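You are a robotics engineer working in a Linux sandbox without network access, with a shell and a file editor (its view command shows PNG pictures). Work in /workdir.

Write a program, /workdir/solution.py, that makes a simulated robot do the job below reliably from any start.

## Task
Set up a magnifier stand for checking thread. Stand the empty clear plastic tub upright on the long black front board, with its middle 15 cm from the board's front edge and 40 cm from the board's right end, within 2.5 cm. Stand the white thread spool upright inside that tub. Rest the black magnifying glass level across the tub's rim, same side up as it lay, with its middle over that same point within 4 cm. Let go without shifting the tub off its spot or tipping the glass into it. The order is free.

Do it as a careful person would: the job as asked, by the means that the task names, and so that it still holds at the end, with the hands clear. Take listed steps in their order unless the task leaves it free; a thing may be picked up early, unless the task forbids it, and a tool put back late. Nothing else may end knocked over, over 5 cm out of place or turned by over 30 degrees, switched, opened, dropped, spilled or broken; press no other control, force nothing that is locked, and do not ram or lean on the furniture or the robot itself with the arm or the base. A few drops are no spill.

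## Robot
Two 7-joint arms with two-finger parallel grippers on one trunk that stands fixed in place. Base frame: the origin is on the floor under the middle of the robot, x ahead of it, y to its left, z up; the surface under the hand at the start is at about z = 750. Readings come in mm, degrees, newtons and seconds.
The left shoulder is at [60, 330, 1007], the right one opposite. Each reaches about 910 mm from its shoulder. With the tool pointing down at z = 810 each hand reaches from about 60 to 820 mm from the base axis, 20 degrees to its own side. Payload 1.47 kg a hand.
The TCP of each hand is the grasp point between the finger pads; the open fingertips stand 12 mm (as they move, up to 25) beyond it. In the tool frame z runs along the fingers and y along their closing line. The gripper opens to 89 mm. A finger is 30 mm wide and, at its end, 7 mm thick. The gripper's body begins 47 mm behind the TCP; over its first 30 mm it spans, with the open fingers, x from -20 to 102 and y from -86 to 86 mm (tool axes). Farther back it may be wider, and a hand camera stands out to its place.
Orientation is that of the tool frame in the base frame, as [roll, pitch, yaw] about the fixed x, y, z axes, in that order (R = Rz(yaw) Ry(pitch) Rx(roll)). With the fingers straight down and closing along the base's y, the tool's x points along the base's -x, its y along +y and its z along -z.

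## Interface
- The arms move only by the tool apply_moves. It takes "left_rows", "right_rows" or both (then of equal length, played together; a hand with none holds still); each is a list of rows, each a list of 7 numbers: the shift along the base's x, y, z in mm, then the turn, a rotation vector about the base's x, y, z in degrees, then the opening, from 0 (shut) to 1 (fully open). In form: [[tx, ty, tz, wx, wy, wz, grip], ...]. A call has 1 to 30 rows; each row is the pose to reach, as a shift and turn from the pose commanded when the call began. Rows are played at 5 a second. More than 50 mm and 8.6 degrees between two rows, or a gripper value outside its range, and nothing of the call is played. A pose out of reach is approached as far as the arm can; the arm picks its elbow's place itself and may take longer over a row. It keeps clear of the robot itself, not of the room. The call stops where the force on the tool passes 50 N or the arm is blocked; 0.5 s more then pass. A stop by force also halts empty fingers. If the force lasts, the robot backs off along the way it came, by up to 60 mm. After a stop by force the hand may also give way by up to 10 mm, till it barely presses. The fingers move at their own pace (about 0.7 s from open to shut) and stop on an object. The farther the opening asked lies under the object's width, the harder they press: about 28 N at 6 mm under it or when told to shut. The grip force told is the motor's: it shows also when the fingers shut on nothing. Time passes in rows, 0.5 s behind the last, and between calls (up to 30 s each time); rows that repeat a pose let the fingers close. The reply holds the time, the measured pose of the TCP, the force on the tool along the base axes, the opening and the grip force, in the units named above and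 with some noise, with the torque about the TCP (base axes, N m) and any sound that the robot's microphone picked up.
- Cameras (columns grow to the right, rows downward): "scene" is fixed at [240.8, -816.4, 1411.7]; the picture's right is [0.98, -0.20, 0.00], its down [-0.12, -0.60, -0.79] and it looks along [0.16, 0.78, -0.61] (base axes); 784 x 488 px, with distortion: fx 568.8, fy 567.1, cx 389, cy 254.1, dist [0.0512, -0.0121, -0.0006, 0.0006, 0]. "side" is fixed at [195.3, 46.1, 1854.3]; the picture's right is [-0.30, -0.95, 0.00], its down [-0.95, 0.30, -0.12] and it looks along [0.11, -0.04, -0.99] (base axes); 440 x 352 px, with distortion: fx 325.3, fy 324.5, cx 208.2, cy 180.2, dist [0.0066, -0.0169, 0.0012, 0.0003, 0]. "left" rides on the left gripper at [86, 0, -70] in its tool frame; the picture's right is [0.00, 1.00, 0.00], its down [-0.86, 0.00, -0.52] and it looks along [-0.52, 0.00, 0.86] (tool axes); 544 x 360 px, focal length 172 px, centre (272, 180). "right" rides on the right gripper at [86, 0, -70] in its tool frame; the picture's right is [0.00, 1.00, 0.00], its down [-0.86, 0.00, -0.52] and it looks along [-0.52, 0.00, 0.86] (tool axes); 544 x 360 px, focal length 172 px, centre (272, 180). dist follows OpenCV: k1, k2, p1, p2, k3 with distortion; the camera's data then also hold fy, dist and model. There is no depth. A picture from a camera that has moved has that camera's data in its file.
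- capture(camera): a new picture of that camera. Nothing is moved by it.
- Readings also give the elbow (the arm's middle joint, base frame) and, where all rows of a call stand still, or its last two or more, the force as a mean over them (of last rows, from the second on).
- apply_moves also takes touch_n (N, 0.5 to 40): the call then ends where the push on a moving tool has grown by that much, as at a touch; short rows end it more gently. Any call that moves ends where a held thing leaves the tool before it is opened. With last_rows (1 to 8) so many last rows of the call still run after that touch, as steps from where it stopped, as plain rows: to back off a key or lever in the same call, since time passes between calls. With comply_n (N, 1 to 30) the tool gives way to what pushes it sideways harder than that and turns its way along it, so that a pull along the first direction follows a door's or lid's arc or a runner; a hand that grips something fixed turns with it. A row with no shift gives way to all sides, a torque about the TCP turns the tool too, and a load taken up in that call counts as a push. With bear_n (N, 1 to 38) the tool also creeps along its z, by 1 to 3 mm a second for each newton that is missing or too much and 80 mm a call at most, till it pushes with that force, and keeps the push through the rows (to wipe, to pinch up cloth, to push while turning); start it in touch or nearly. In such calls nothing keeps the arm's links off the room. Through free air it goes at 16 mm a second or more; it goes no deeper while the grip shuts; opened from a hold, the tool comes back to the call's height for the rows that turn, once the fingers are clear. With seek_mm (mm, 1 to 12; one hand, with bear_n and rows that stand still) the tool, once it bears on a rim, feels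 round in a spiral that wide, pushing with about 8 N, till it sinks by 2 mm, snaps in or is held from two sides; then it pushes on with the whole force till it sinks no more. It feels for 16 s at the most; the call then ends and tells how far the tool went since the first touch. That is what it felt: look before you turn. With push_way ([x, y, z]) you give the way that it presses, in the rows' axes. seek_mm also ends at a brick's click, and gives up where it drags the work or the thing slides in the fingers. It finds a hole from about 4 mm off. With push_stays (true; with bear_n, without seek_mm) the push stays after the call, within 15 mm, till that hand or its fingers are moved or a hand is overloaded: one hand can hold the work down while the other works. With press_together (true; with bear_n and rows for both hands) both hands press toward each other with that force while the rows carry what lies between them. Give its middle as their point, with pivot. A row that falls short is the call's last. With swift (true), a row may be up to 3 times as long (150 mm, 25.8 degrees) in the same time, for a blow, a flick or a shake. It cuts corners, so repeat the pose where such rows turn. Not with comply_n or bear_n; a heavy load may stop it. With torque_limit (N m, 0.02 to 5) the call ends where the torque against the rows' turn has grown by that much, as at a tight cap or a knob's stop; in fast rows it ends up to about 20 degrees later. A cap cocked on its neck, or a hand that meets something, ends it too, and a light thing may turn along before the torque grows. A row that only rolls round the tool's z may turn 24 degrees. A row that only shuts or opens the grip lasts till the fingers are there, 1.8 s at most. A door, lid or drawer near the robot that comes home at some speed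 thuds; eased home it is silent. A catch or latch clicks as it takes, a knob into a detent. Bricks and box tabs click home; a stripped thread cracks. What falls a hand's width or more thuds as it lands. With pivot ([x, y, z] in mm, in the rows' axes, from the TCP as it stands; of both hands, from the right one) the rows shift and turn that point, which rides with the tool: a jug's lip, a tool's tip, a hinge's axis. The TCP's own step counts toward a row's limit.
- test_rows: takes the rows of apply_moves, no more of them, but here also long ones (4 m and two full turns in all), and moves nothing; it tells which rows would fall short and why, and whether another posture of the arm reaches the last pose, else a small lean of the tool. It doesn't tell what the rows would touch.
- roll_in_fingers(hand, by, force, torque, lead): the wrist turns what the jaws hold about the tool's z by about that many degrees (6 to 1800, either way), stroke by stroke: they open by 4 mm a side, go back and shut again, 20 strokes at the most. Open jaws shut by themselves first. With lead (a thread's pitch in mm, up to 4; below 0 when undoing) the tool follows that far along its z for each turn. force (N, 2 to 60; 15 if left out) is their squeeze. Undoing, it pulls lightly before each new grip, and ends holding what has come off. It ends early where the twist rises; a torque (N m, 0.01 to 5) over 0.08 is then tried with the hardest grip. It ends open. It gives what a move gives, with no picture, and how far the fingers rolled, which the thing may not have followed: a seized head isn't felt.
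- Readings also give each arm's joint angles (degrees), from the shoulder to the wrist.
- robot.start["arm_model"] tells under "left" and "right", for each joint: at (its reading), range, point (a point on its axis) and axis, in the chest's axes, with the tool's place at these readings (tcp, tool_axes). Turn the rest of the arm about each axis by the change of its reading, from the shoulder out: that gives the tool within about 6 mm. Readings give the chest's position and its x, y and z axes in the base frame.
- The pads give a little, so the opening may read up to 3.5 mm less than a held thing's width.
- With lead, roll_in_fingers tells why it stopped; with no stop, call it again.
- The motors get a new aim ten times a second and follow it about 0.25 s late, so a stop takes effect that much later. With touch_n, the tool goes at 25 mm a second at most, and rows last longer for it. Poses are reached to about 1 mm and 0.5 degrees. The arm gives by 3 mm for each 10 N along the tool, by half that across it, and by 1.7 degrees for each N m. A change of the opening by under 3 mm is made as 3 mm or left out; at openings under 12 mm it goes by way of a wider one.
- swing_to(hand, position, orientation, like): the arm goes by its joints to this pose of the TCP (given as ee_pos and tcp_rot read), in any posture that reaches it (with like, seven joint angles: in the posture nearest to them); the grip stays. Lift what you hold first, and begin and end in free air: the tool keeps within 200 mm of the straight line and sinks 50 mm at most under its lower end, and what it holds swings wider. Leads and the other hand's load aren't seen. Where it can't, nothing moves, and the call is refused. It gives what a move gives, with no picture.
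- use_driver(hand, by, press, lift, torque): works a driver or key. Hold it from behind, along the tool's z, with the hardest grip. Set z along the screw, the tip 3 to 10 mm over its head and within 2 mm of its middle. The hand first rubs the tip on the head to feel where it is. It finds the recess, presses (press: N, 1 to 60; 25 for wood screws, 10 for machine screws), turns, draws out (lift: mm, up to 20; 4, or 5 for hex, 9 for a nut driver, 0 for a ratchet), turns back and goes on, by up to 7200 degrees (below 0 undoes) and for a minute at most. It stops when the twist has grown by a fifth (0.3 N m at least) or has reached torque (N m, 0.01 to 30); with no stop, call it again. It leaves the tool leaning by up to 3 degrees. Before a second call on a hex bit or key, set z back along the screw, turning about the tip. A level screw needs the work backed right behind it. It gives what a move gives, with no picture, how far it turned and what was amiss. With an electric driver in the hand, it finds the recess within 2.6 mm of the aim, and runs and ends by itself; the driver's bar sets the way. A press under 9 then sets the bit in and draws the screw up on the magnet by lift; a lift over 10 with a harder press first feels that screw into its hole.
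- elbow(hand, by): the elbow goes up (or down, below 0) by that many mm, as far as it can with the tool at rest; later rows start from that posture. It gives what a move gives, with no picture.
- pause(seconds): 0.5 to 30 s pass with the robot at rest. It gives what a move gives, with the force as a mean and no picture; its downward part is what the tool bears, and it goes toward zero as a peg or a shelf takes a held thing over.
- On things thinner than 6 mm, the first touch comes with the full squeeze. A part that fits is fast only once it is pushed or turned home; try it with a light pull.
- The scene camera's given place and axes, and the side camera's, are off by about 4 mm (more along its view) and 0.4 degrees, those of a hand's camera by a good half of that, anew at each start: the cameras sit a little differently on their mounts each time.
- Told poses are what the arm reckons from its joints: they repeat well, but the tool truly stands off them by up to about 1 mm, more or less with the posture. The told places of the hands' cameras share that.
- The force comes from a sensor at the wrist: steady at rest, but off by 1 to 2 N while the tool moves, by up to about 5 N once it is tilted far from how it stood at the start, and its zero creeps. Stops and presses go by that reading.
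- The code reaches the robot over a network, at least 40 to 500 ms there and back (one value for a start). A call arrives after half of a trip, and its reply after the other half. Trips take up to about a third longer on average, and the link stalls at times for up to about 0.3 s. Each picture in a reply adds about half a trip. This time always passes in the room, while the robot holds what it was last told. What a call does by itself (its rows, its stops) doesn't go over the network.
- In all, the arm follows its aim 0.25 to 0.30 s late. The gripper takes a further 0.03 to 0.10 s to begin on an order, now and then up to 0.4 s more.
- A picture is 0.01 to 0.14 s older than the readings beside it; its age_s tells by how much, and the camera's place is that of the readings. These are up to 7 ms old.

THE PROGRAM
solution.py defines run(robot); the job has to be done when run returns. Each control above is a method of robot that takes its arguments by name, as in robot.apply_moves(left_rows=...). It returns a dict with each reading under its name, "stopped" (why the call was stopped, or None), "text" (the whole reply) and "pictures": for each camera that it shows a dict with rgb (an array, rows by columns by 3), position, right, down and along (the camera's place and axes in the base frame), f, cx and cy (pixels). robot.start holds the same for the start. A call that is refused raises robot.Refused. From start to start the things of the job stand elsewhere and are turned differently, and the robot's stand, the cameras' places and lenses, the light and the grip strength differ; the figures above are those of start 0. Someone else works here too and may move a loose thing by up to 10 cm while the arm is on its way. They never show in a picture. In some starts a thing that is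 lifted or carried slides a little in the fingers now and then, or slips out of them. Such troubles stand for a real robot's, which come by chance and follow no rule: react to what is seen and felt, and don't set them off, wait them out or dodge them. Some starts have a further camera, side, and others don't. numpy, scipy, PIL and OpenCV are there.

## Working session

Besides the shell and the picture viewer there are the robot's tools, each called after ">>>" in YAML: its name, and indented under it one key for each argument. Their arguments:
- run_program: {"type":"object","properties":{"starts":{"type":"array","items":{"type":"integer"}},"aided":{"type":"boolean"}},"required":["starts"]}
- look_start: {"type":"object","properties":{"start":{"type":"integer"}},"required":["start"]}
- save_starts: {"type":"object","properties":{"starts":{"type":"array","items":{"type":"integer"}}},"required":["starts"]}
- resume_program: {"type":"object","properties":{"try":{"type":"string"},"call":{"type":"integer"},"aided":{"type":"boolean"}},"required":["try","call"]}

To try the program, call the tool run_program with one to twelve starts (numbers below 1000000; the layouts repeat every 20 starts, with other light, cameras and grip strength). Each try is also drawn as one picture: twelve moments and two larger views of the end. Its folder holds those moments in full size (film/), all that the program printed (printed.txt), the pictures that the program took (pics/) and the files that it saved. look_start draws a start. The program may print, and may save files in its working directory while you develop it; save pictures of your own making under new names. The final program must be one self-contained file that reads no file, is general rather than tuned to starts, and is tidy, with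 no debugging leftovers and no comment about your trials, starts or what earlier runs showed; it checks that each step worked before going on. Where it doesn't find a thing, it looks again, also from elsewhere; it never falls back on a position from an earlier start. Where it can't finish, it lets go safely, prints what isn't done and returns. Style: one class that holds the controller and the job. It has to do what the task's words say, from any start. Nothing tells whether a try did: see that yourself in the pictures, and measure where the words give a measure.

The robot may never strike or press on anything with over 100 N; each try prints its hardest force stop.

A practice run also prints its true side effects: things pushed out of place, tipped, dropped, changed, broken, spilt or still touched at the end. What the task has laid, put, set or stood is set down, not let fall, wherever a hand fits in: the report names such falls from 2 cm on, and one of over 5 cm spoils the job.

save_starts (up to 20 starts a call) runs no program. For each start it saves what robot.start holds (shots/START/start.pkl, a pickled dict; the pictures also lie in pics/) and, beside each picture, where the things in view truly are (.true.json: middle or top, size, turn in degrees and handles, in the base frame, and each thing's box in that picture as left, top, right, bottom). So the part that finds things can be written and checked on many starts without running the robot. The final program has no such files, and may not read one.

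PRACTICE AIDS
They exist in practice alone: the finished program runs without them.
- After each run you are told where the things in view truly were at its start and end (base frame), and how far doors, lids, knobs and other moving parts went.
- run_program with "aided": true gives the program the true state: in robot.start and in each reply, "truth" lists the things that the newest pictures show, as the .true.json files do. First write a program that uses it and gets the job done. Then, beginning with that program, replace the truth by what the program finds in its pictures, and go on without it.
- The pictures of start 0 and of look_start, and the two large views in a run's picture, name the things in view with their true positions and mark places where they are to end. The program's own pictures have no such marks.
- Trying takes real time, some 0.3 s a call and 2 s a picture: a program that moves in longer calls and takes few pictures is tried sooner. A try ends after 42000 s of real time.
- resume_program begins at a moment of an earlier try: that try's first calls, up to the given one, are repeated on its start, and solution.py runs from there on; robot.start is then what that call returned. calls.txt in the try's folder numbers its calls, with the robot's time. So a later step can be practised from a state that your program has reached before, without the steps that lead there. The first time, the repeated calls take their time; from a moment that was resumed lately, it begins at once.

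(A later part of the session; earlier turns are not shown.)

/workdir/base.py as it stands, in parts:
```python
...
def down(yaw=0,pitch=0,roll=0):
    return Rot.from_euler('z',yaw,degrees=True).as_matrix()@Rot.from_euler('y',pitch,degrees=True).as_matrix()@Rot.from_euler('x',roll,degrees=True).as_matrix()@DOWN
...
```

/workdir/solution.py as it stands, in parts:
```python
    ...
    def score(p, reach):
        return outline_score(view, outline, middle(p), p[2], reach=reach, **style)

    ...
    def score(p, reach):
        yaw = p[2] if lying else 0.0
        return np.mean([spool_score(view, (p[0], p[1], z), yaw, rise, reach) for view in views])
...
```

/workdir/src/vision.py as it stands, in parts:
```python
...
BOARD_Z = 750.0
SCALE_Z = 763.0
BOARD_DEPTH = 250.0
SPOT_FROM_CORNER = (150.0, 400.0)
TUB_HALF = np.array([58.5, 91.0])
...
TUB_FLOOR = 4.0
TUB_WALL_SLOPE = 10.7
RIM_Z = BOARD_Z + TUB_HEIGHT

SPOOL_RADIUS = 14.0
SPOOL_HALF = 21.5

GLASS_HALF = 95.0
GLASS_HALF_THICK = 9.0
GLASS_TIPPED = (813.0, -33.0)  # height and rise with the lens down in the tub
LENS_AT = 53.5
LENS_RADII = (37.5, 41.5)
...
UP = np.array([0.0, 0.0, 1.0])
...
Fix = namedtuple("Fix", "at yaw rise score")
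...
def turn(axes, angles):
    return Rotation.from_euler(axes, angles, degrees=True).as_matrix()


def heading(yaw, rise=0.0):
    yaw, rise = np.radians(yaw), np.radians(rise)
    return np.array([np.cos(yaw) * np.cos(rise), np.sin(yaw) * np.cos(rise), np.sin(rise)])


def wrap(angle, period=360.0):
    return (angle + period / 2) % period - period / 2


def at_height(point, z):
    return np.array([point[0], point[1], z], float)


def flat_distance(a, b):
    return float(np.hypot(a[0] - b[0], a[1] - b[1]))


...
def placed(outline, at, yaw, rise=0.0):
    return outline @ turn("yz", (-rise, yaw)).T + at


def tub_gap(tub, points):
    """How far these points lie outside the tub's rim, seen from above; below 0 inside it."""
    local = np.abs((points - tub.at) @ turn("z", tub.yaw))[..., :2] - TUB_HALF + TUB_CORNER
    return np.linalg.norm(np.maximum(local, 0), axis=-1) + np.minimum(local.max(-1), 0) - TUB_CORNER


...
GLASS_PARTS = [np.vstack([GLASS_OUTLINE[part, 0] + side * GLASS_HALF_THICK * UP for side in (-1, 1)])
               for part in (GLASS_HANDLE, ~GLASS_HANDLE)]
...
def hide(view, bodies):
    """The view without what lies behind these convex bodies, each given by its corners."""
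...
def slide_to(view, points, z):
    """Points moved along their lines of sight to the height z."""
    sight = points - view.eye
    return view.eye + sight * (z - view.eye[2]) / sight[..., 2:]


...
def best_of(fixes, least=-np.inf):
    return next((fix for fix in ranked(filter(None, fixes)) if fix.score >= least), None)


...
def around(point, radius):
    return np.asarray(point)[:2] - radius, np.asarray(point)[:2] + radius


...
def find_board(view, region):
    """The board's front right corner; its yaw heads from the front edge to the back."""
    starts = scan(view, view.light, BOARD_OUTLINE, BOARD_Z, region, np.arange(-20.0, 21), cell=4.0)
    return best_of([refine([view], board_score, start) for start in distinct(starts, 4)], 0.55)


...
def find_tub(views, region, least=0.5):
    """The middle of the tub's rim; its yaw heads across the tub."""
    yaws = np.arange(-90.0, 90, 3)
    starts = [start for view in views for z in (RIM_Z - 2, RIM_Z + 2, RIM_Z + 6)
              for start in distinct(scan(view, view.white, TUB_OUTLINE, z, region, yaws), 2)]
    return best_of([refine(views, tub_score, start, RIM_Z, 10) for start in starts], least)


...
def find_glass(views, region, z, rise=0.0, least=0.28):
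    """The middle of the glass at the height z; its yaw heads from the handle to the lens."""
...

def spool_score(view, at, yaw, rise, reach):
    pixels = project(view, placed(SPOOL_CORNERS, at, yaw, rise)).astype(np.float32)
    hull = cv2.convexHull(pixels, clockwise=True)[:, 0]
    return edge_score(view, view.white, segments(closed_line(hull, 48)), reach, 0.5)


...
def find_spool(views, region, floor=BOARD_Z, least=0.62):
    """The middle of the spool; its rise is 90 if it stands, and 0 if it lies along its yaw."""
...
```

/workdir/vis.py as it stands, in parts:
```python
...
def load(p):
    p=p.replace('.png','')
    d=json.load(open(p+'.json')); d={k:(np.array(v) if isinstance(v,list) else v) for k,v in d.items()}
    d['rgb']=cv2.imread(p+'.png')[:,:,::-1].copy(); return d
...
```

```bash
cd /workdir; cp src/job.py src/job_old.py; cat > src/job.py <<'EOF'


# ---------------------------------------------------------------- the job

SIDE = {"left": 1, "right": -1}
SHOULDER = (60.0, 330.0)
FULL_OPEN = 89.0
TOOL_DOWN = np.diag([-1.0, 1.0, -1.0])
TRAVEL_Z = 890.0
HOVER = 105.0
LIFT = 16.0
OVER_RIM = 20.0
ASIDE = 235.0
TUB_TOLERANCE = 14.0
GLASS_TOLERANCE = 24.0
ROUNDS = 16

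# Where and how the TCP takes a thing, how far the fingers open, and the width they should meet.
Grip = namedtuple("Grip", "at attitude opening width")
# What a carried thing sweeps with the fingers: a level capsule along the hand's heading.
Bulk = namedtuple("Bulk", "half_length radius half_height")
SPOOL_BULK = Bulk(0.0, 35.0, SPOOL_HALF)
GLASS_BULK = Bulk(LENS_AT, LENS_RADII[1], GLASS_HALF_THICK)

STEPS = ("the tub standing on its spot", "the spool upright in the tub",
         "the magnifying glass level across the rim")


class Trouble(Exception):
    """A step did not go as planned."""


class MagnifierStand:
    """Looks at the stand, does the first step that is missing, and looks again.

    One hand works at a time while the other is parked. Its attitude is a yaw, pitch and roll from
    pointing straight down. While it holds a thing, positions are those of that thing's middle.
    """

    def __init__(self, robot):
        self.robot = robot
        self.state = robot.start
        self.hand = "left"
        self.opening = FULL_OPEN
        self.load = np.zeros(3)
        self.held_width = None
        self.board = self.spot = None
        self.glass_taken = False

    # ------------------------------------------------------------ the hand

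    def tcp(self):
        return np.array(self.state[f"{self.hand}_ee_pos"], float)

    def tool(self):
        return turn("xyz", self.state[f"{self.hand}_tcp_rot"])

    def width(self):
        return self.state[f"{self.hand}_grip_width"]

    def position(self):
        return self.tcp() + self.tool() @ self.load

    def attitude(self):
        yaw, pitch, roll = Rotation.from_matrix(self.tool() @ TOOL_DOWN).as_euler("ZYX", True)
        middle = 110 * SIDE[self.hand]
        return np.array([middle + wrap(yaw - middle), pitch, roll])

    def least_turn(self, point):
        """The least outward yaw that the wrist allows at this point."""
        side = SIDE[self.hand]
        return np.degrees(np.arctan2(side * point[1] - SHOULDER[1], point[0] - SHOULDER[0])) - 5

    def easy_yaw(self, point):
        return SIDE[self.hand] * max(self.least_turn(point), 0.0)

    def yaw_along(self, point, yaw):
        """The yaw along this line, one way or the other, that the wrist reaches at point."""
        side, least = SIDE[self.hand], self.least_turn(point)
        return side * (least + (side * yaw - least) % 180)

    def holding(self):
        return self.held_width is not None and abs(self.width() - self.held_width) < 2.5

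    def move(self, to=None, attitude=None, opening=None, step=40.0, rest=0, touch=None):
        """Go straight to a pose, step mm a row. Tells whether it got there without a touch."""
        self.opening = self.opening if opening is None else opening
        start, begin = self.position(), self.attitude()
        shift = np.zeros(3) if to is None else np.asarray(to, float) - start
        swing = np.zeros(3) if attitude is None else np.asarray(attitude, float) - begin
        count = int(max(np.linalg.norm(shift) / step, np.abs(swing).sum() / 7)) + 1
        parts = np.r_[np.arange(1, count + 1) / count, np.ones(rest)]
        for batch in np.array_split(parts, -(-len(parts) // 30)):
            rows = []
            for part in batch:
                aim = turn("ZYX", begin + part * swing) @ TOOL_DOWN
                rows.append([*(start + part * shift - aim @ self.load - self.tcp()).tolist(),
                             *Rotation.from_matrix(aim @ self.tool().T).as_rotvec(True).tolist(),
                             self.opening / FULL_OPEN])
            options = {"touch_n": touch} if touch else {}
            self.state = self.robot.apply_moves(**{f"{self.hand}_rows": rows}, **options)
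            if self.held_width is not None and not self.holding():
                raise Trouble("the load slipped out of the fingers")
            if self.state["stopped"] and touch:
                return False
            if self.state["stopped"]:
                raise Trouble(self.state["stopped"])
        if (np.linalg.norm(start + shift - self.position()) > 8
                or np.abs(begin + swing - self.attitude()).max() > 5):
            raise Trouble(f"the {self.hand} hand fell short of its aim")
        return True

    def travel(self, to, attitude, opening=FULL_OPEN):
        """Take the empty hand to a pose, passing above everything on the board."""
        if self.tcp()[2] < TRAVEL_Z - 5:
            self.move(at_height(self.tcp(), TRAVEL_Z))
        self.move(at_height(to, max(to[2], TRAVEL_Z)), attitude, opening)
        if to[2] < TRAVEL_Z - 5:
            self.move(to)

    def park(self):
        side = SIDE[self.hand]
        self.travel((300, 450 * side, 1000), (30 * side, 0, 0))

    def use(self, hand):
        if hand != self.hand:
            self.park()
            self.hand = hand

    def look(self):
        picture = self.robot.capture(camera=self.hand)["pictures"][self.hand]
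        return make_view(picture, self.tcp(), self.tool(), self.width())

    def look_from(self, point):
        self.travel(point, (self.easy_yaw(point), 0, 0))
        return self.look()

    # ------------------------------------------------------------ handling things

    def grasp(self, fix, find, score, least, choose):
        """Take and lift a thing, following it if it is moved meanwhile; gives its last fix.

        find(views, region) finds it, choose(fix) gives the Grip, and with the fingers around it
        its score must reach least, unless a second look from above shows it unmoved.
        """
        misses = 0
        for _ in range(7):
            grip = choose(fix)
            viewing = np.array(grip.attitude, float)
            viewing[1] = max(viewing[1], 0)
            self.travel(grip.at + HOVER * turn("ZYX", viewing)[:, 2], viewing, grip.opening)
            old, fix = fix, find([self.look()], around(fix.at, 130))
            if fix is None:
                raise Trouble("the thing to take is no longer in sight")
            if flat_distance(old.at, fix.at) > 15:
                misses = 0
                continue
            grip = choose(fix)
            back = turn("ZYX", grip.attitude)[:, 2]
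            self.move(grip.at + 65 * back, grip.attitude, grip.opening)
            if not self.move(grip.at - 6 * max(misses - 1, 0) * back, step=4, touch=3):
                self.move(self.tcp() + 2 * back)
            close = refine([self.look()], score, fix, free_z=5)
            there = close.score > least and flat_distance(close.at, fix.at) < 20
            if (there or misses) and (self.tcp() - grip.at) @ back < 15:
                self.move(opening=max(grip.width - 14, 0), rest=2)
                if abs(self.width() - grip.width) < 3 + grip.width / 10:
                    self.held_width, self.load = self.width(), (fix.at - self.tcp()) @ self.tool()
                    self.move(self.position() + LIFT * UP, step=6)
                    return fix
                self.move(opening=grip.opening, rest=1)
            self.move(grip.at + 65 * back, step=20)
            misses += 1
        raise Trouble("no good grip was found")

    def carry(self, to, attitude, bulk, tub):
        """Bring the load to a pose, rising over the rim only where the tub is in the way."""
        places = np.linspace(self.position(), to, 50)
        attitudes = np.linspace(self.attitude(), attitude, 50)
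        spine = np.linspace(-1, 1, 7)[:, None] * bulk.half_length
        near = [i for i, (place, (yaw, _, _)) in enumerate(zip(places, attitudes))
                if tub_gap(tub, place + spine * heading(yaw)).min() < bulk.radius + 15]
        if near:
            first, last = max(near[0] - 1, 0), min(near[-1] + 1, len(places) - 1)
            droop = 2 * bulk.half_length * abs(np.sin(np.radians(attitudes[first, 1])))
            high = RIM_Z + OVER_RIM + bulk.half_height + droop
            self.move(at_height(places[first], places[0, 2]), attitudes[first], step=20)
            self.move(at_height(places[first], high), step=16)
            self.move(at_height(places[last], high), attitudes[last], step=20)
            if last < len(places) - 1:
                self.move(at_height(places[last], to[2]), step=16)
        self.move(to, attitude, step=20)

    def set_down(self, z):
        """Lower the load, whose middle rests at about z, till it bears; then let it go."""
        if self.position()[2] > z + 35:
            self.move(at_height(self.position(), z + 30), step=16)
        below = at_height(self.position(), z - 15)
        self.move(below, step=2.5, touch=3)
        if self.position()[2] > z + 5:
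            self.move(self.position() + 2 * UP)
            self.move(below, step=2.0, touch=4)
        self.release()

    def release(self):
        self.held_width, self.load = None, np.zeros(3)
        self.move(opening=min(max(self.width() + 20, 40), FULL_OPEN), rest=1)
        self.move(self.tcp() - 70 * self.tool()[:, 2], step=16)

    def let_go(self):
        """After a trouble: put down what is still held, and get the hand clear."""
        try:
            if self.holding():
                self.move(at_height(self.position(), BOARD_Z), step=3, touch=3)
        except Trouble as trouble:
            print(f"While putting down: {trouble}.")
        if self.held_width is not None or self.tcp()[2] < TRAVEL_Z - 5:
            self.release()

    def lay_aside(self, side, attitude, bulk, tub, z):
        """Put the load on the free board to one side of the spot."""
        place = self.on_board(SPOT_FROM_CORNER[0], SPOT_FROM_CORNER[1] + side * ASIDE, z + LIFT)
        self.carry(place, attitude, bulk, tub)
        self.set_down(z)

    def bring_over_tub(self, attitude, bulk, tub):
        """Carry the load over the tub's middle, and tell whether the tub still stands there."""
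        self.carry(at_height(tub.at, RIM_Z + OVER_RIM + bulk.half_height), attitude, bulk, tub)
        now = find_tub([self.look()], around(tub.at, 130), 0.45)
        return now if now and flat_distance(now.at, tub.at) > TUB_TOLERANCE else None

    # ------------------------------------------------------------ looking for things

    def on_board(self, back, left, z):
        """The point so far back from the board's front edge and left of its right end."""
        return placed(np.array([back, left, 0.0]), at_height(self.board.at, z), self.board.yaw)

    def board_region(self, view, depth):
        """The part of the board, to this depth, that the view shows well."""
        corner = self.board.at
        return ((corner[0] - 10, max(corner[1] - 10, view.eye[1] - 330)),
                (corner[0] + depth, view.eye[1] + 330))

    def locate_board(self):
        """Find the board's corner in two pictures that agree."""
        self.use("right")
        fixes = []
        for point in ((290, -300, 1000), (290, -420, 980), (350, -360, 1000), (230, -380, 1000),
                      (330, -520, 980), (330, -200, 980)):
            fix = find_board(self.look_from(point), ((100, -700), (450, -200)))
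            for other in fixes if fix else ():
                if flat_distance(fix.at, other.at) < 10 and abs(fix.yaw - other.yaw) < 2:
                    self.board = Fix((fix.at + other.at) / 2, (fix.yaw + other.yaw) / 2, 0.0, fix.score)
                    self.spot = self.on_board(*SPOT_FROM_CORNER, BOARD_Z)
                    return
            fixes += [fix] if fix else []
        raise Trouble("the board's corner was not found")

    def search(self, name, find, sure, lookouts):
        """Look from one place after another till a find is sure; else take the best."""
        fixes = []
        for lookout in lookouts:
            point = self.on_board(*lookout)
            if SIDE[self.hand] * point[1] < -150:
                self.use("left" if point[1] > 0 else "right")
            fixes.append(find(self.look_from(point)))
            if best_of(fixes, sure):
                break
        if not any(fixes):
            raise Trouble(f"the {name} was not found")
        return best_of(fixes)

    def search_tub(self):
        return self.search("tub", lambda view: find_tub([view], self.board_region(view, 300), 0.55), 0.65,
                           [(130, left, 980) for left in (720, 950, 480, 220)]
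                           + [(200, left, 940) for left in (350, 600, 850)])

    def search_spool(self):
        return self.search("spool", lambda view: find_spool([view], self.board_region(view, 300)), 0.78,
                           [(130, left, 960) for left in (170, 400, 650, 900)]
                           + [(210, left, 920) for left in (500, 280, 60)])

    def search_glass(self):
        on_scale = [(320, 540, 930), (320, 680, 930), (320, 400, 930)]
        on_board = [(170, 580, 930), (170, 250, 930), (170, 800, 930), (70, 500, 930)]
        lookouts = on_board[:1] + on_scale + on_board[1:] if self.glass_taken else on_scale + on_board
        self.use("left")
        return self.search("magnifying glass",
                           lambda view: self.find_loose_glass([view], around(view.eye + (110, 0, 0), 180)),
                           0.4, lookouts)

    def find_loose_glass(self, views, region):
        """The glass, lying on the board or on the scale behind it."""
        fix = find_glass(views, region, (BOARD_Z + SCALE_Z) / 2 + GLASS_HALF_THICK)
        if fix is None:
            return None
        behind = (fix.at - self.board.at) @ heading(self.board.yaw) > BOARD_DEPTH + 50
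        level = (SCALE_Z if behind else BOARD_Z) + GLASS_HALF_THICK
        return fix._replace(at=slide_to(views[0], fix.at, level))

    def inspect(self, place):
        """The tub at this place, the spool in it and the glass on it, as seen from both sides."""
        self.use("right" if place[1] < 100 else "left")
        views = [self.look_from(at_height(place + (25, 110 * side, 0), 940))
                 for side in (SIDE[self.hand], -SIDE[self.hand])]
        tub = find_tub(views, around(place, 100))
        if tub is None:
            return None, None, None
        glass = find_glass_on_tub(views, around(tub.at, 80)) if self.glass_taken else None
        if glass:
            views = [hide(view, [placed(part, *glass[:3]) for part in GLASS_PARTS]) for view in views]
        spool = find_spool(views, around(tub.at, 80), BOARD_Z + TUB_FLOOR)
        return tub, spool if spool and tub_gap(tub, spool.at) < -20 else None, glass

    # ------------------------------------------------------------ the tub

    def tub_grip(self, tub):
        """A pinch on the middle of the far long wall."""
        yaw = wrap(tub.yaw, 180)
        return Grip(tub.at + (TUB_HALF[0] - 2.5) * heading(yaw) - 2 * UP,
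                    (yaw + 90, 0, TUB_WALL_SLOPE), 45.0, 4.5)

    def spool_in_way(self, tub):
        """The spool, if it is where the tub has to pass."""
        way = np.linspace(tub.at, at_height(self.spot, RIM_Z), 30)
        view = self.look_from(at_height(way[15], 980))
        spool = find_spool([view], (way.min(0)[:2] - 130, way.max(0)[:2] + 130), least=0.75)
        if spool and tub_gap(tub, spool.at) > 0:
            if min(tub_gap(tub._replace(at=at), spool.at) for at in way) < SPOOL_RADIUS + 12:
                return spool
        return None

    def place_tub(self, tub):
        self.use("left")
        spool = self.spool_in_way(tub)
        if spool:
            self.take_spool(spool, tub)
            self.lay_aside(-1 if tub.at[1] > self.spot[1] - 60 else 1, self.attitude(), SPOOL_BULK, tub,
                           self.position()[2] - LIFT)
            return
        self.grasp(tub, find_tub, tub_score, 0.35, self.tub_grip)
        self.move(at_height(self.spot, RIM_Z + LIFT), (self.board.yaw + 90, 0, TUB_WALL_SLOPE), step=20)
        self.set_down(RIM_Z)

    # ------------------------------------------------------------ the spool

    def spool_grip(self, spool, tub):
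        """A grip that keeps the fingers off the tub's walls; it leans on a spool that lies free."""
        across, ends = 2 * SPOOL_RADIUS, 2 * SPOOL_HALF
        if spool.rise < 45 and tub_gap(tub, spool.at) > 130:
            attitude = (self.yaw_along(spool.at, spool.yaw), -20, 0)
            return Grip(spool.at + 18 * turn("ZYX", attitude)[:, 2], attitude, 56.0, across)
        if spool.rise < 45:
            ways = [(self.yaw_along(spool.at, spool.yaw + extra), width + 16, width)
                    for extra, width in ((0, across), (90, ends))]
        else:
            ways = [(self.easy_yaw(spool.at) + SIDE[self.hand] * extra, opening, across)
                    for opening in (60, 44) for extra in range(0, 180, 30)]
        shifts = [np.zeros(3)] + [6 * heading(yaw) for yaw in range(0, 360, 45)]
        grips = [Grip(spool.at + shift + 17 * UP, (yaw, 0, 0), opening, width)
                 for shift in shifts for yaw, opening, width in ways]

        def room(grip):
            fingers = np.array([(x, side * (grip.opening / 2 + y), 0)
                                for x in (-15, 15) for y in (0, 10) for side in (-1, 1)])
            gaps = tub_gap(tub, placed(fingers, grip.at, grip.attitude[0]))
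            return min(gaps.min() if tub_gap(tub, spool.at) > 0 else -gaps.max() - TUB_WALL_DEPTH, 8)
        return max(grips, key=room)

    def take_spool(self, spool, tub):
        def find(views, region):
            fix = find_spool(views, region)
            if fix and tub_gap(tub, fix.at) < 0:
                return fix._replace(at=slide_to(views[0], fix.at, fix.at[2] + TUB_FLOOR))
            return fix
        self.use("right")
        return self.grasp(spool, find, spool_score, 0.4, lambda fix: self.spool_grip(fix, tub))

    def place_spool(self, spool, tub):
        """Stand the spool in the tub; one that lies is first brought out and stood on the board."""
        spool = self.take_spool(spool or self.search_spool(), tub)
        attitude = self.attitude()
        if spool.rise > 45:
            moved = self.bring_over_tub((0, 0, 0), SPOOL_BULK, tub)
            if moved:
                self.lay_aside(-1, (-20, 0, 0), SPOOL_BULK, moved, BOARD_Z + SPOOL_HALF)
            else:
                self.set_down(BOARD_Z + TUB_FLOOR + SPOOL_HALF)
        elif attitude[1] > -10:
            self.lay_aside(-1, (-45, 0, 0), SPOOL_BULK, tub, BOARD_Z + SPOOL_RADIUS)
        else:
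            self.move(at_height(self.position(), BOARD_Z + SPOOL_HALF + LIFT), (attitude[0], 0, 0))
            self.lay_aside(-1, (-90, attitude[1] + 90, 0), SPOOL_BULK, tub, BOARD_Z + SPOOL_HALF)

    # ------------------------------------------------------------ the glass

    def glass_grip(self, glass):
        """A grip on the neck, where it balances; one that has tipped is taken higher up."""
        tipped = glass.rise < GLASS_TIPPED[1] / 2
        rise = glass.rise if tipped else 0.0
        yaw = self.yaw_along(glass.at, glass.yaw)
        attitude = (yaw, -rise * np.cos(np.radians(yaw - glass.yaw)), 0)
        at = glass.at + (-55 if tipped else -14) * heading(glass.yaw, rise)
        return Grip(at + 17.5 * turn("ZYX", attitude)[:, 2], attitude, 50.0, 24.0 if tipped else 20.0)

    def take_glass(self, glass, on_tub):
        self.use("left")
        self.glass_taken = True
        return self.grasp(glass, find_glass_on_tub if on_tub else self.find_loose_glass, glass_score,
                          0.18, self.glass_grip)

    def remove_glass(self, glass, tub):
        self.take_glass(glass, True)
        across = tub.yaw + 180 * round((self.attitude()[0] - tub.yaw) / 180)
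        self.lay_aside(1, (across, 0, 0), GLASS_BULK, tub, BOARD_Z + GLASS_HALF_THICK)

    def place_glass(self, glass, tub):
        """Bring the glass in over the tub's end, so that it spans the rim all the way."""
        if glass:
            self.take_glass(glass, True)
        else:
            self.take_glass(self.search_glass(), False)
        attitude = (tub.yaw + 180 * max(round((self.attitude()[0] - tub.yaw) / 180), 0), 0, 0)
        if not glass:
            lengthwise = heading(tub.yaw + 90)
            side = np.sign((self.position() - tub.at) @ lengthwise)
            beside = tub.at + side * (TUB_HALF[1] + GLASS_BULK.radius + 32) * lengthwise
            self.carry(at_height(beside, self.position()[2]), attitude, GLASS_BULK, tub)
        moved = self.bring_over_tub(attitude, GLASS_BULK, tub)
        if moved:
            self.lay_aside(1, attitude, GLASS_BULK, moved, BOARD_Z + GLASS_HALF_THICK)
        else:
            self.set_down(RIM_Z + GLASS_HALF_THICK)

    # ------------------------------------------------------------ the whole job

    def survey(self):
        """The tub with what is in and on it, and which of the three steps hold."""
        if self.board is None:
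            self.locate_board()
        tub, spool, glass = self.inspect(self.spot)
        if tub is None:
            found = self.search_tub()
            tub, spool, glass = self.inspect(found.at)
            tub = tub or found
        done = (flat_distance(tub.at, self.spot) < TUB_TOLERANCE,
                spool is not None and spool.rise > 45,
                glass is not None and abs(glass.rise) < 8
                and flat_distance(glass.at, self.spot) < GLASS_TOLERANCE)
        return tub, spool, glass, done

    def next_step(self, tub, spool, glass, done):
        if glass and not (done[0] and done[1] and abs(glass.rise) < 8):
            self.remove_glass(glass, tub)
        elif not done[0]:
            self.place_tub(tub)
        elif not done[1]:
            self.place_spool(spool, tub)
        else:
            self.place_glass(glass, tub)

    def run(self):
        done = (False, False, False)
        try:
            for rounds_left in reversed(range(ROUNDS)):
                try:
                    tub, spool, glass, done = self.survey()
                    if all(done) or not rounds_left:
                        break
                    self.next_step(tub, spool, glass, done)
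                except Trouble as trouble:
                    print(f"Trouble: {trouble}.")
                    self.let_go()
            self.park()
        except (Trouble, self.robot.Refused) as trouble:
            print(f"Giving up: {trouble}.")
        missing = [step for step, holds in zip(STEPS, done) if not holds]
        print("Not done: " + "; ".join(missing) + "." if missing else "The magnifier stand is set up.")


def run(robot):
    MagnifierStand(robot).run()
EOF
python - <<'EOF'
s=open('/workdir/src/vision.py').read()
s=s.replace("TUB_WALL_SLOPE = 10.7\n","TUB_WALL_SLOPE = 10.7\nTUB_WALL_DEPTH = 17.5  # from the rim's outside to the foot of the wall, seen from above\n")
s=s.replace("GLASS_HALF = 95.0\n","")
s=s.replace('''def spool_score(''','''def find_glass_on_tub(views, region):
    """The glass, level on the rim or tipped into the tub."""
    return best_of(find_glass(views, region, z, rise)
                   for z, rise in ((RIM_Z + GLASS_HALF_THICK, 0.0), GLASS_TIPPED))


def spool_score(''')
open('/workdir/src/vision.py','w').write(s)
EOF
cat > src/debug.py <<'EOF'


# ======== practice-only logging
_T = {}
_NAMES = {'weighing tub': 'tub', 'thread spool': 'spool', 'magnifying glass': 'glass', 'dark front board': 'board'}
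_VIEWS = []
class _Log:
    def __init__(s, r):
        s.r = r; s.start = r.start; s.Refused = r.Refused; s.n = 0; s.note(r.start)
    def note(s, st):
        for t in st.get('truth') or []:
            n = _NAMES.get(t['name'])
            if n:
                v = (t.get('centre') or (np.array(t['top']) - (125, 845, 0)).tolist(), t.get('yaw'), t.get('tilt'))
                if _T.get(n) != v: print('        true', n, *v)
                _T[n] = v
    def __getattr__(s, name):
        f = getattr(s.r, name)
        def g(**kw):
            st = f(**kw); s.n += 1
            if name == 'capture': print(s.n, 'capture', kw['camera'], 'view', len(_VIEWS))
            elif name == 'test_rows': print(s.n, 'test', st['text'][:150])
            else:
                for h in ('left', 'right'):
                    if h + '_rows' in kw or kw.get('hand') == h:
                        extra = [l for l in st['text'].split('\n') if not l.startswith(('left', 'right', 'chest', 'clock', 'stopped'))]
                        print(s.n, h[0].upper(), st['clock'], st[h + '_ee_pos'], st[h + '_tcp_rot'], 'F', st[h + '_ft_force'], 'w', st[h + '_grip_width'], 'J', [round(j) for j in st[h + '_joint angles']], (st['stopped'] or '').replace('the force on the tool changed by as much as was asked', 'TOUCH').split('; the commanded')[0], extra or '')
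            s.note(st)
            return st
        return g
_DEPTH = [0]
def _report(label, name, fix, n):
    t = _T.get(name)
    if fix is None: print('    %s %s(%d) none' % (label, name, n))
    else: print('    %s %s(%d)' % (label, name, n), fix.at.round(1), 'yaw %.1f rise %.0f score %.2f' % fix[1:4], '' if t is None else 'err %s' % (fix.at - t[0] - (0, 0, 33 * (name == 'tub'))).round(1))
def _spy(name):
    f = globals()['find_' + name]
    def g(*a, **k):
        _DEPTH[0] += 1; fix = f(*a, **k); _DEPTH[0] -= 1
        _report('FIND', name, fix, len(a[0]) if isinstance(a[0], list) else 1)
        return fix
    globals()['find_' + name] = g
for _n in _NAMES.values(): _spy(_n)
_refine = refine
def refine(views, score, start, *a, **k):
    fix = _refine(views, score, start, *a, **k)
    if not _DEPTH[0]: _report('CLOSE d=%.0f' % flat_distance(fix.at, start.at), score.__name__[:-6], fix, 1)
    return fix
def _step(name):
    f = getattr(MagnifierStand, name)
    def g(*a, **k):
        print('STEP', name); return f(*a, **k)
    setattr(MagnifierStand, name, g)
for _n in ('survey', 'place_tub', 'place_spool', 'place_glass', 'remove_glass', 'let_go', 'lay_aside'): _step(_n)
_make_view = make_view
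def make_view(picture, *a):
    _VIEWS.append((picture, a, dict(_T)))
    return _make_view(picture, *a)
_run = run
def run(robot):
    import pickle, contextlib, traceback
    with open('log.txt', 'w') as f, contextlib.redirect_stdout(f):
        try: _run(_Log(robot))
        except Exception: traceback.print_exc(file=f)
    pickle.dump(_VIEWS, open('views.pkl', 'wb'))
    L = open('log.txt').read().split('\n')
    print(' '.join(l[5:] if l.startswith('STEP') else '[' + l + ']' for l in L if l.startswith(('STEP', 'Trouble', 'Giving', 'While', 'Not done', 'The mag', 'Traceback')) and l != 'STEP survey'))
EOF
cat src/vision.py src/job.py src/debug.py > solution.py; python -c "import solution"
```

```text
(no output)
```

>>> run_program:
  starts: [11,2,10]
  aided: true

```text
start 11: the program ran to its end; ended at 234 s after 103 calls; force stops 0; side effects: none; picture: runs/008_start11/film.png
truly, at the start (base frame, mm): weighing tub middle [422.0, 181.0, 783.0], turned 0.0 degrees; dark front board top [375.0, 405.0, 750.0], turned -90.0 degrees; thread spool middle [317.0, -162.0, 771.0], turned 90.0 degrees; empty tub top [422.0, 181.0, 754.0], turned 0.0 degrees; magnifying glass middle [670.0, 100.0, 772.0], turned 0.0 degrees; kitchen scale tare button middle [569.0, 45.0, 764.0], slid to -0.0 (shut 0.0, open 2.0); kitchen scale middle [655.0, 100.0, 754.0], turned -90.0 degrees; size label middle [587.0, -45.0, 749.0], turned 19.0 degrees; size label middle [581.0, -135.0, 749.0], turned -16.0 degrees; size label middle [581.0, -75.0, 749.0], turned 26.0 degrees; size label middle [586.0, -104.0, 749.0], turned 21.0 degrees; size label middle [582.0, -165.0, 749.0], turned 0.0 degrees; size label middle [588.0, -195.0, 749.0], turned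 20.0 degrees; notebook middle [635.0, 373.0, 754.0], turned -158.0 degrees; size label middle [630.0, -45.0, 749.0], turned -20.0 degrees; size label middle [625.0, -104.0, 749.0], turned -2.0 degrees
truly, at the end (base frame, mm): weighing tub middle [400.0, -40.0, 783.0], turned 0.0 degrees; dark front board top [375.0, 405.0, 750.0], turned -90.0 degrees; thread spool middle [400.0, -43.0, 775.0], turned 99.0 degrees; empty tub top [400.0, -40.0, 754.0], turned 0.0 degrees; magnifying glass middle [402.0, -43.0, 825.0], turned 1.0 degrees; pen middle [637.0, 480.0, 753.0], turned 14.0 degrees; marker middle [656.0, 445.0, 759.0], turned -70.0 degrees; notebook middle [635.0, 373.0, 754.0], turned -158.0 degrees
truly, parts that move: kitchen scale tare button slides from 0 (shut) to 2 (open) mm: -0 at the start, -0 to -0 on the way, -0 at the end
place_tub place_spool place_glass [Trouble: the load slipped out of the fingers.] let_go place_glass [The magnifier stand is set up.]

start 2: the program ran to its end; ended at 494 s after 200 calls; force stops 0; side effects: none; picture: runs/008_start2/film.png
truly, at the start (base frame, mm): weighing tub middle [432.0, 208.0, 783.0], turned 0.0 degrees; dark front board top [425.0, 355.0, 750.0], turned -90.0 degrees; thread spool middle [544.0, -238.0, 771.0], turned 180.0 degrees; empty tub top [432.0, 208.0, 754.0], turned 0.0 degrees; magnifying glass middle [720.0, 50.0, 772.0], turned 0.0 degrees; kitchen scale tare button middle [619.0, -5.0, 764.0], slid to -0.0 (shut 0.0, open 2.0); size label middle [632.0, -215.0, 749.0], turned 0.0 degrees; size label middle [631.0, -185.0, 749.0], turned -16.0 degrees; size label middle [638.0, -245.0, 749.0], turned 20.0 degrees; size label middle [636.0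, -154.0, 749.0], turned 21.0 degrees; kitchen scale middle [705.0, 50.0, 754.0], turned -90.0 degrees; size label middle [631.0, -125.0, 749.0], turned 26.0 degrees; size label middle [637.0, -95.0, 749.0], turned 19.0 degrees; size label middle [672.0, -215.0, 749.0], turned -34.0 degrees; notebook middle [685.0, 323.0, 754.0], turned -158.0 degrees; size label middle [676.0, -186.0, 749.0], turned 1.0 degrees
truly, at the end (base frame, mm): weighing tub middle [456.0, -96.0, 783.0], turned 0.0 degrees; dark front board top [425.0, 355.0, 750.0], turned -90.0 degrees; thread spool middle [455.0, -96.0, 775.0], turned 180.0 degrees; empty tub top [456.0, -96.0, 754.0], turned 0.0 degrees; magnifying glass middle [720.0, 50.0, 772.0], turned 0.0 degrees
truly, parts that move: kitchen scale tare button slides from 0 (shut) to 2 (open) mm: -0 at the start, -0 to -0 on the way, -0 at the end
place_tub place_spool place_glass [Trouble: the left hand fell short of its aim.] let_go place_glass [Trouble: the left hand fell short of its aim.] let_go place_glass [Trouble: the left hand fell short of its aim.] let_go place_glass [Trouble: the left hand fell short of its aim.] let_go place_glass [Trouble: the left hand fell short of its aim.] let_go place_glass [Trouble: the left hand fell short of its aim.] let_go place_glass [Trouble: the left hand fell short of its aim.] let_go place_glass [Trouble: the left hand fell short of its aim.] let_go place_glass [Trouble: the left hand fell short of its aim.] let_go place_glass [Trouble: the left hand fell short of its aim.] let_go place_glass [Trouble: the left hand fell short of its aim.] let_go place_glass [Trouble: the left hand fell short of its aim.] let_go place_glass [Trouble: the left hand fell short of its aim.] let_go [Not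 done: the magnifying glass level across the rim.]

start 10: the program ran to its end; ended at 498 s after 200 calls; force stops 0; side effects: none; picture: runs/008_start10/film.png
truly, at the start (base frame, mm): weighing tub middle [460.0, 256.0, 783.0], turned 0.0 degrees; dark front board top [425.0, 355.0, 750.0], turned -90.0 degrees; thread spool middle [494.0, -282.0, 771.0], turned -143.0 degrees; empty tub top [460.0, 256.0, 754.0], turned 0.0 degrees; magnifying glass middle [720.0, 50.0, 772.0], turned 0.0 degrees; kitchen scale tare button middle [619.0, -5.0, 764.0], slid to -0.0 (shut 0.0, open 2.0); size label middle [631.0, -185.0, 749.0], turned -16.0 degrees; size label middle [631.0, -125.0, 749.0], turned 26.0 degrees; size label middle [636.0, -154.0, 749.0], turned 21.0 degrees; size label middle [632.0, -215.0, 749.0], turned 0.0 degrees; size label middle [637.0, -95.0, 749.0], turned 19.0 degrees; size label middle [638.0, -245.0, 749.0], turned 20.0 degrees; kitchen scale middle [705.0, 50.0, 754.0], turned -90.0 degrees; size label middle [675.0, -154.0, 749.0], turned -2.0 degrees; sorting tray middle [675.0, -170.0, 753.0], turned -90.0 degrees; size label middle [672.0, -215.0, 749.0], turned -34.0 degrees
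truly, at the end (base frame, mm): weighing tub middle [452.0, -91.0, 783.0], turned 0.0 degrees; dark front board top [425.0, 355.0, 750.0], turned -90.0 degrees; thread spool middle [451.0, -92.0, 775.0], turned -143.0 degrees; empty tub top [452.0, -91.0, 754.0], turned 0.0 degrees; magnifying glass middle [720.0, 50.0, 772.0], turned 0.0 degrees
truly, parts that move: kitchen scale tare button slides from 0 (shut) to 2 (open) mm: -0 at the start, -0 to -0 on the way, -0 at the end
place_tub place_spool place_glass [Trouble: the left hand fell short of its aim.] let_go place_glass [Trouble: the left hand fell short of its aim.] let_go place_glass [Trouble: the left hand fell short of its aim.] let_go place_glass [Trouble: the left hand fell short of its aim.] let_go place_glass [Trouble: the left hand fell short of its aim.] let_go place_glass [Trouble: the left hand fell short of its aim.] let_go place_glass [Trouble: the left hand fell short of its aim.] let_go place_glass [Trouble: the left hand fell short of its aim.] let_go place_glass [Trouble: the left hand fell short of its aim.] let_go place_glass [Trouble: the left hand fell short of its aim.] let_go place_glass [Trouble: the left hand fell short of its aim.] let_go place_glass [Trouble: the left hand fell short of its aim.] let_go place_glass [Trouble: the left hand fell short of its aim.] let_go [Not done: the magnifying glass level across the rim.]
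```

```bash
cd /workdir; grep -v '^ *true' runs/008_start11/log.txt | cut -c1-190 | sed 's/ J \[[^]]*\]//' | grep -E 'FIND|CLOSE|STEP|TOUCH|held|Trouble'; echo; grep -n -m1 -B6 -A3 Trouble runs/008_start2/log.txt | cut -c1-200;  grep -n -m1 -B9 -A7 Trouble runs/008_start11/log.txt | cut -c1-200
```

```text
STEP survey
    FIND board(1) [ 251.9 -441.5  750. ] yaw 0.2 rise 0 score 0.81 err [ 1.9 -1.5  0. ]
    FIND board(1) [ 250.9 -442.2  750. ] yaw 0.2 rise 0 score 0.78 err [ 0.9 -2.2  0. ]
    FIND tub(2) none
    FIND tub(1) [418.7 183.1 816. ] yaw -0.2 rise 0 score 0.82 err [-3.3  2.1  0. ]
    FIND tub(2) [419.4 181.6 816. ] yaw -0.1 rise 0 score 0.70 err [-2.6  0.6  0. ]
    FIND spool(2) none
STEP place_tub
    FIND spool(1) [ 314.5 -161.3  771.5] yaw -1.2 rise 90 score 0.88 err [-2.5  0.7  0.5]
    FIND tub(1) [421.6 178.7 816. ] yaw 0.2 rise 0 score 0.81 err [-0.4 -2.3  0. ]
    CLOSE d=1 tub(1) [422.8 178.  816. ] yaw 0.1 rise 0 score 0.68 err [ 0.8 -3.   0. ]
27 L 54.2 [455.6, -41.5, 813.0] [169.1, -0.1, -89.5] F [0.0, 0.3, 1.1] w 4.4 stopped in row 9 (left hand): TOUCH 
STEP survey
    FIND tub(2) [399.2 -42.9 816. ] yaw 0.6 rise 0 score 0.69 err [-0.8 -3.9  0. ]
    FIND spool(2) none
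STEP place_spool
    FIND spool(1) [ 316.8 -166.4  771.5] yaw 0.1 rise 90 score 0.85 err [-0.2 -4.4  0.5]
    FIND spool(1) [ 316.6 -165.2  771.5] yaw -2.7 rise 90 score 0.87 err [-0.4 -3.2  0.5]
    CLOSE d=1 spool(1) [ 315.2 -164.8  771.5] yaw -0.4 rise 90 score 0.84 err [-1.8 -2.8  0.5]
    FIND tub(1) [396.6 -42.7 816. ] yaw 0.6 rise 0 score 0.77 err [-3.4 -3.7  0. ]
51 R 105.1 [399.8, -43.0, 795.2] [179.9, 0.0, 179.8] F [0.0, 0.0, 0.5] w 27.2 stopped in row 14 (right hand): TOUCH 
STEP survey
    FIND tub(2) [399.  -42.7 816. ] yaw 0.6 rise 0 score 0.69 err [-1.  -3.7  0. ]
    FIND spool(2) [399.7 -45.8 775.5] yaw 2.5 rise 90 score 0.82 err [-0.3 -2.8  0.5]
STEP place_glass
    FIND glass(1) [670.2 100.2 765.5] yaw 0.1 rise 2 score 0.71 err [ 0.2  0.2 -6.5]
    FIND glass(1) [669.3 100.1 765.5] yaw -0.1 rise 1 score 0.76 err [-0.7  0.1 -6.5]
    CLOSE d=0 glass(1) [665.8 100.  772. ] yaw -0.1 rise 1 score 0.50 err [-4.2  0.   0. ]
68 L 141.9 [652.3, 100.2, 805.2] [-179.9, -0.1, 180.0] F [-0.4, -0.2, 0.2] w 6.1 stopped in row 3 (left hand): the held thing left the tool 
Trouble: the load slipped out of the fingers.
STEP let_go
STEP survey
    FIND tub(2) [399.1 -42.9 816. ] yaw 0.6 rise 0 score 0.69 err [-0.9 -3.9  0. ]
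    FIND glass(2) none
    FIND glass(2) none
    FIND spool(2) [399.7 -45.9 775.5] yaw -5.0 rise 90 score 0.82 err [-0.3 -2.9  0.5]
STEP place_glass
    FIND glass(1) none
    FIND glass(1) [669.8 100.3 765.5] yaw -0.9 rise 1 score 0.72 err [ 0.8  0.3 -6.5]
    FIND glass(1) [668.3 100.6 765.5] yaw -0.7 rise 2 score 0.77 err [-0.7  0.6 -6.5]
    CLOSE d=1 glass(1) [664.1 100.1 772. ] yaw -0.8 rise 2 score 0.48 err [-4.9  0.1  0. ]
    FIND tub(1) [394.8 -39.  816. ] yaw 0.3 rise 0 score 0.68 err [-5.2 -0.   0. ]
95 L 207.5 [385.0, -43.1, 842.1] [179.9, 0.0, -179.2] F [0.3, -0.2, -0.8] w 20.3 stopped in row 10 (left hand): TOUCH 
STEP survey
    FIND tub(2) [399.3 -41.5 816. ] yaw 0.4 rise 0 score 0.59 err [-0.7 -1.5  0. ]
    FIND glass(2) [400.8 -46.3 825. ] yaw 0.9 rise -0 score 0.31 err [-1.2 -3.3  0. ]
    FIND glass(2) none
    FIND spool(2) [399.3 -45.3 775.5] yaw 1.5 rise 90 score 0.78 err [-0.7 -2.3  0.5]

99-STEP place_glass
100-59 R 112.7 [299.3, -450.7, 1000.8] [179.9, 0.2, 149.9] F [0.3, 0.1, 0.5] w 88.7 J [56, -80, -45, 142, -47, 107, -122]  
101-60 L 116.9 [627.5, 46.6, 930.6] [179.8, -0.1, -179.8] F [-0.4, 0.0, 0.0] w 88.7 J [168, -56, -110, 71, -51, 85, -129]  
102-61 capture left view 18
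103-    FIND glass(1) [726.1  48.2 765.5] yaw -0.3 rise 1 score 0.69 err [ 6.1 -1.8 -6.5]
104-62 L 120.1 [681.6, 47.4, 904.8] [-179.9, 0.2, 179.4] F [-0.5, 0.3, 0.1] w 49.9 J [176, -75, -92, 51, -77, 98, -133]  
105:Trouble: the left hand fell short of its aim.
106-STEP let_go
107-STEP survey
108-63 L 124.5 [300.0, 450.1, 999.9] [179.8, 0.0, -149.7] F [-0.3, 0.0, -0.2] w 88.7 J [69, -92, -43, 140, -52, 120, -111]  
103-63 capture left view 19
104-    FIND glass(1) [669.3 100.1 765.5] yaw -0.1 rise 1 score 0.76 err [-0.7  0.1 -6.5]
105-64 L 133.4 [651.4, 100.8, 854.1] [-179.9, -0.1, -179.9] F [0.0, -0.7, 0.4] w 50.0 J [47, 44, -37, 80, 28, 64, -174]  
106-65 L 137.6 [652.7, 100.1, 790.4] [-179.9, 0.0, 180.0] F [0.0, -0.4, 0.3] w 50.0 J [41, 47, -28, 83, 24, 56, -172]  
107-66 capture left view 20
108-    CLOSE d=0 glass(1) [665.8 100.  772. ] yaw -0.1 rise 1 score 0.50 err [-4.2  0.   0. ]
109-67 L 139.9 [652.8, 100.0, 789.6] [-179.9, 0.0, 180.0] F [-0.3, -0.2, 0.0] w 20.3 J [41, 48, -28, 83, 25, 56, -172]  
110-68 L 141.9 [652.3, 100.2, 805.2] [-179.9, -0.1, 180.0] F [-0.4, -0.2, 0.2] w 6.1 J [42, 46, -28, 83, 24, 57, -172] stopped in row 3 (left hand): the held thing left the tool 
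111-        true glass [669.0, 100.0, 772.0] -1.0 0
112:Trouble: the load slipped out of the fingers.
113-STEP let_go
114-69 L 143.5 [652.4, 100.2, 805.3] [-179.9, 0.0, 180.0] F [-0.3, -0.4, 0.3] w 40.1 J [42, 46, -28, 83, 24, 57, -172]  
115-70 L 145.3 [652.1, 100.9, 875.5] [-179.9, 0.0, 180.0] F [0.1, -0.5, 0.4] w 40.1 J [41, 40, -28, 79, 20, 65, -170]  
116-STEP survey
117-71 L 146.5 [652.2, 100.4, 890.4] [-179.9, 0.0, 180.0] F [-0.5, -0.1, 0.2] w 40.1 J [41, 40, -28, 78, 19, 67, -169]  
118-72 L 150.7 [301.0, 450.0, 1000.8] [-179.8, -0.1, -150.2] F [-0.1, 0.1, 0.3] w 88.7 J [23, -54, -35, 145, -28, 84, -146]  
119-73 R 154.2 [423.9, -152.3, 940.0] [-180.0, 0.2, -180.0] F [0.0, 0.0, 0.3] w 88.7 J [67, -14, -39, 133, -10, 58, -146]  
```

```bash
cd /workdir; for s in 11 2; do echo start $s; grep -E '^[0-9]+ L' runs/008_start$s/log.txt | sed -E 's/ F \[[^]]*\] w [0-9.]+//' | cut -c1-110 | head -24; done; python - <<'EOF'
import pickle
d=pickle.load(open('shots/2/start.pkl','rb'))
m=d['arm_model']['left']; print(type(m), m if not isinstance(m,dict) else {k:v for k,v in m.items()})
print(d['left_joint angles'],d['left_elbow'])
EOF
```

```text
start 11
1 L 2.5 [299.0, 450.3, 1000.4] [-179.8, 0.0, -149.8] J [14, -50, -30, 146, -22, 81, -152]  
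11 L 21.3 [379.0, 278.0, 979.1] [180.0, -0.3, -180.0] J [36, -32, -23, 142, -13, 69, -159]  
13 L 24.4 [443.3, 294.4, 940.4] [-180.0, 0.1, -179.9] J [38, -17, -31, 136, -10, 58, -166]  
15 L 26.9 [443.7, 73.0, 940.4] [179.7, 0.2, 179.8] J [49, 0, -15, 121, 0, 58, -146]  
17 L 32.6 [408.3, 66.0, 979.8] [-179.8, 0.2, 179.9] J [51, -7, -13, 122, -2, 64, -142]  
19 L 37.6 [496.5, 181.8, 917.4] [169.2, -0.2, -89.8] J [37, 10, -21, 113, 7, 69, -77]  
21 L 40.4 [489.0, 178.9, 878.4] [169.6, -0.1, -90.0] J [37, 11, -20, 118, 8, 62, -77]  
22 L 44.6 [477.0, 178.2, 812.8] [169.5, -0.1, -90.0] J [39, 16, -22, 123, 12, 52, -80]  
24 L 46.9 [477.1, 178.2, 813.1] [169.6, -0.1, -90.0] J [40, 16, -22, 124, 12, 52, -80]  
25 L 48.3 [477.9, 178.3, 829.5] [169.6, -0.1, -90.0] J [40, 14, -22, 123, 11, 54, -79]  
26 L 51.7 [454.9, -41.5, 828.4] [169.1, 0.0, -89.6] J [52, 30, -13, 100, 15, 60, -58]  
27 L 54.2 [455.6, -41.5, 813.0] [169.1, -0.1, -89.5] J [51, 31, -12, 100, 16, 59, -59] stopped in row 9 (left 
28 L 55.6 [455.6, -41.6, 813.0] [169.1, 0.0, -89.5] J [51, 31, -12, 100, 16, 59, -59]  
29 L 57.5 [468.2, -40.6, 881.4] [169.1, -0.1, -89.5] J [50, 27, -13, 94, 14, 68, -57]  
30 L 58.5 [468.2, -40.6, 890.0] [169.1, 0.0, -89.5] J [50, 27, -13, 94, 13, 70, -57]  
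31 L 62.2 [299.5, 449.3, 1000.4] [-180.0, 0.0, -150.3] J [29, -58, -38, 145, -32, 88, -142]  
60 L 126.9 [569.0, 100.2, 930.0] [179.8, -0.1, -180.0] J [61, 25, -44, 98, 18, 65, -168]  
62 L 130.7 [651.3, 98.8, 895.4] [-179.9, -0.1, 180.0] J [46, 42, -37, 77, 25, 69, -172]  
64 L 133.4 [651.4, 100.8, 854.1] [-179.9, -0.1, -179.9] J [47, 44, -37, 80, 28, 64, -174]  
65 L 137.6 [652.7, 100.1, 790.4] [-179.9, 0.0, 180.0] J [41, 47, -28, 83, 24, 56, -172]  
67 L 139.9 [652.8, 100.0, 789.6] [-179.9, 0.0, 180.0] J [41, 48, -28, 83, 25, 56, -172]  
68 L 141.9 [652.3, 100.2, 805.2] [-179.9, -0.1, 180.0] J [42, 46, -28, 83, 24, 57, -172] stopped in row 3 (lef
69 L 143.5 [652.4, 100.2, 805.3] [-179.9, 0.0, 180.0] J [42, 46, -28, 83, 24, 57, -172]  
70 L 145.3 [652.1, 100.9, 875.5] [-179.9, 0.0, 180.0] J [41, 40, -28, 79, 20, 65, -170]  
start 2
1 L 3.2 [300.8, 449.4, 999.9] [-179.8, -0.1, -150.3] J [36, -63, -41, 144, -36, 91, -137]  
11 L 21.7 [438.0, 229.3, 980.7] [179.7, 0.3, -179.6] J [76, -28, -53, 130, -24, 69, -144]  
13 L 25.2 [459.2, 315.1, 939.7] [-179.7, -0.2, 179.9] J [72, -28, -64, 132, -28, 64, -156]  
15 L 27.9 [457.9, 98.2, 939.4] [179.7, 0.0, -180.0] J [94, 0, -64, 122, 0, 58, -150]  
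17 L 33.8 [445.1, 51.6, 980.1] [-179.8, -0.2, -179.9] J [96, 1, -60, 114, 2, 65, -145]  
19 L 38.4 [508.3, 205.0, 917.0] [169.2, 0.0, -90.4] J [76, 24, -69, 110, 24, 74, -94]  
21 L 41.0 [503.5, 210.4, 878.2] [169.3, 0.0, -89.7] J [75, 27, -68, 115, 28, 69, -96]  
22 L 45.0 [491.6, 210.6, 813.9] [169.3, 0.1, -89.7] J [72, 32, -62, 120, 34, 60, -100]  
24 L 46.8 [491.7, 210.5, 814.2] [169.3, 0.0, -89.7] J [72, 32, -62, 120, 34, 60, -100]  
25 L 47.9 [491.1, 210.8, 830.0] [169.3, 0.0, -89.7] J [73, 30, -64, 120, 32, 62, -99]  
26 L 51.7 [512.1, -92.4, 829.9] [169.3, 0.2, -90.2] J [69, 54, -46, 73, 42, 79, -70]  
27 L 54.1 [512.6, -93.3, 814.2] [169.3, 0.1, -90.2] J [69, 55, -45, 73, 43, 77, -70] stopped in row 9 (left ha
28 L 55.5 [512.6, -93.4, 814.3] [169.4, 0.1, -90.2] J [69, 55, -45, 73, 43, 77, -70]  
29 L 57.1 [525.5, -93.1, 882.6] [169.3, 0.1, -90.2] J [65, 52, -45, 65, 39, 86, -67]  
30 L 57.8 [525.3, -93.0, 890.7] [169.4, 0.0, -90.2] J [65, 52, -45, 64, 39, 87, -67]  
31 L 61.6 [299.5, 449.2, 999.5] [180.0, 0.0, -150.3] J [52, -77, -45, 142, -45, 104, -125]  
60 L 116.9 [627.5, 46.6, 930.6] [179.8, -0.1, -179.8] J [168, -56, -110, 71, -51, 85, -129]  
62 L 120.1 [681.6, 47.4, 904.8] [-179.9, 0.2, 179.4] J [176, -75, -92, 51, -77, 98, -133]  
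63 L 124.5 [300.0, 450.1, 999.9] [179.8, 0.0, -149.7] J [69, -92, -43, 140, -52, 120, -111]  
69 L 142.6 [478.6, 87.3, 930.6] [180.0, -0.1, -179.8] J [139, -67, -78, 112, -64, 92, -106]  
71 L 145.1 [625.3, 46.4, 929.6] [-179.7, -0.2, 179.6] J [164, -68, -91, 71, -69, 96, -124]  
73 L 147.5 [681.8, 47.6, 905.2] [-179.9, 0.3, -179.9] J [175, -74, -93, 51, -76, 98, -133]  
74 L 151.0 [299.6, 450.9, 1000.9] [-179.9, 0.0, -149.9] J [67, -91, -44, 140, -52, 119, -113]  
80 L 172.6 [476.7, 88.3, 930.1] [180.0, 0.3, -179.9] J [138, -65, -79, 113, -63, 90, -107]  
<class 'dict'> {'at': [78.17, -14.68, -47.06, 120.65, -11.37, 69.84, -143.99], 'range': [[-175.0, 175.0], [-116.0, 118.0], [-175.0, 175.0], [-3.0, 181.0], [-175.0, 175.0], [-95.0, 178.0], [-175.0, 175.0]], 'point': [[60.0, 330.0, 0.0], [60.0, 330.0, 0.0], [44.8, 402.7, 283.4], [89.5, 376.7, 292.5], [379.7, 184.5, 245.7], [379.7, 184.5, 245.7], [441.1, 139.8, 148.7]], 'axis': [[0.0, 0.0, -1.0], [0.9788, 0.205, 0.0], [0.0519, -0.248, -0.9674], [0.5216, 0.8328, -0.1855], [-0.7591, 0.5522, 0.3447], [0.5882, 0.8087, -0.0004], [0.0004, 0.0003, 1.0]], 'slides': [False, False, False, False, False, False, False], 'tcp': [441.0, 139.7, -1.1], 'tool_axes': [[-1.0, 0.0003, 0.0004], [0.0003, 1.0, -0.0003], [-0.0004, -0.0003, -1.0]]}
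[78.2, -14.7, -47.1, 120.7, -11.4, 69.8, -144.0] [89.9, 377.1, 1300.0]
```

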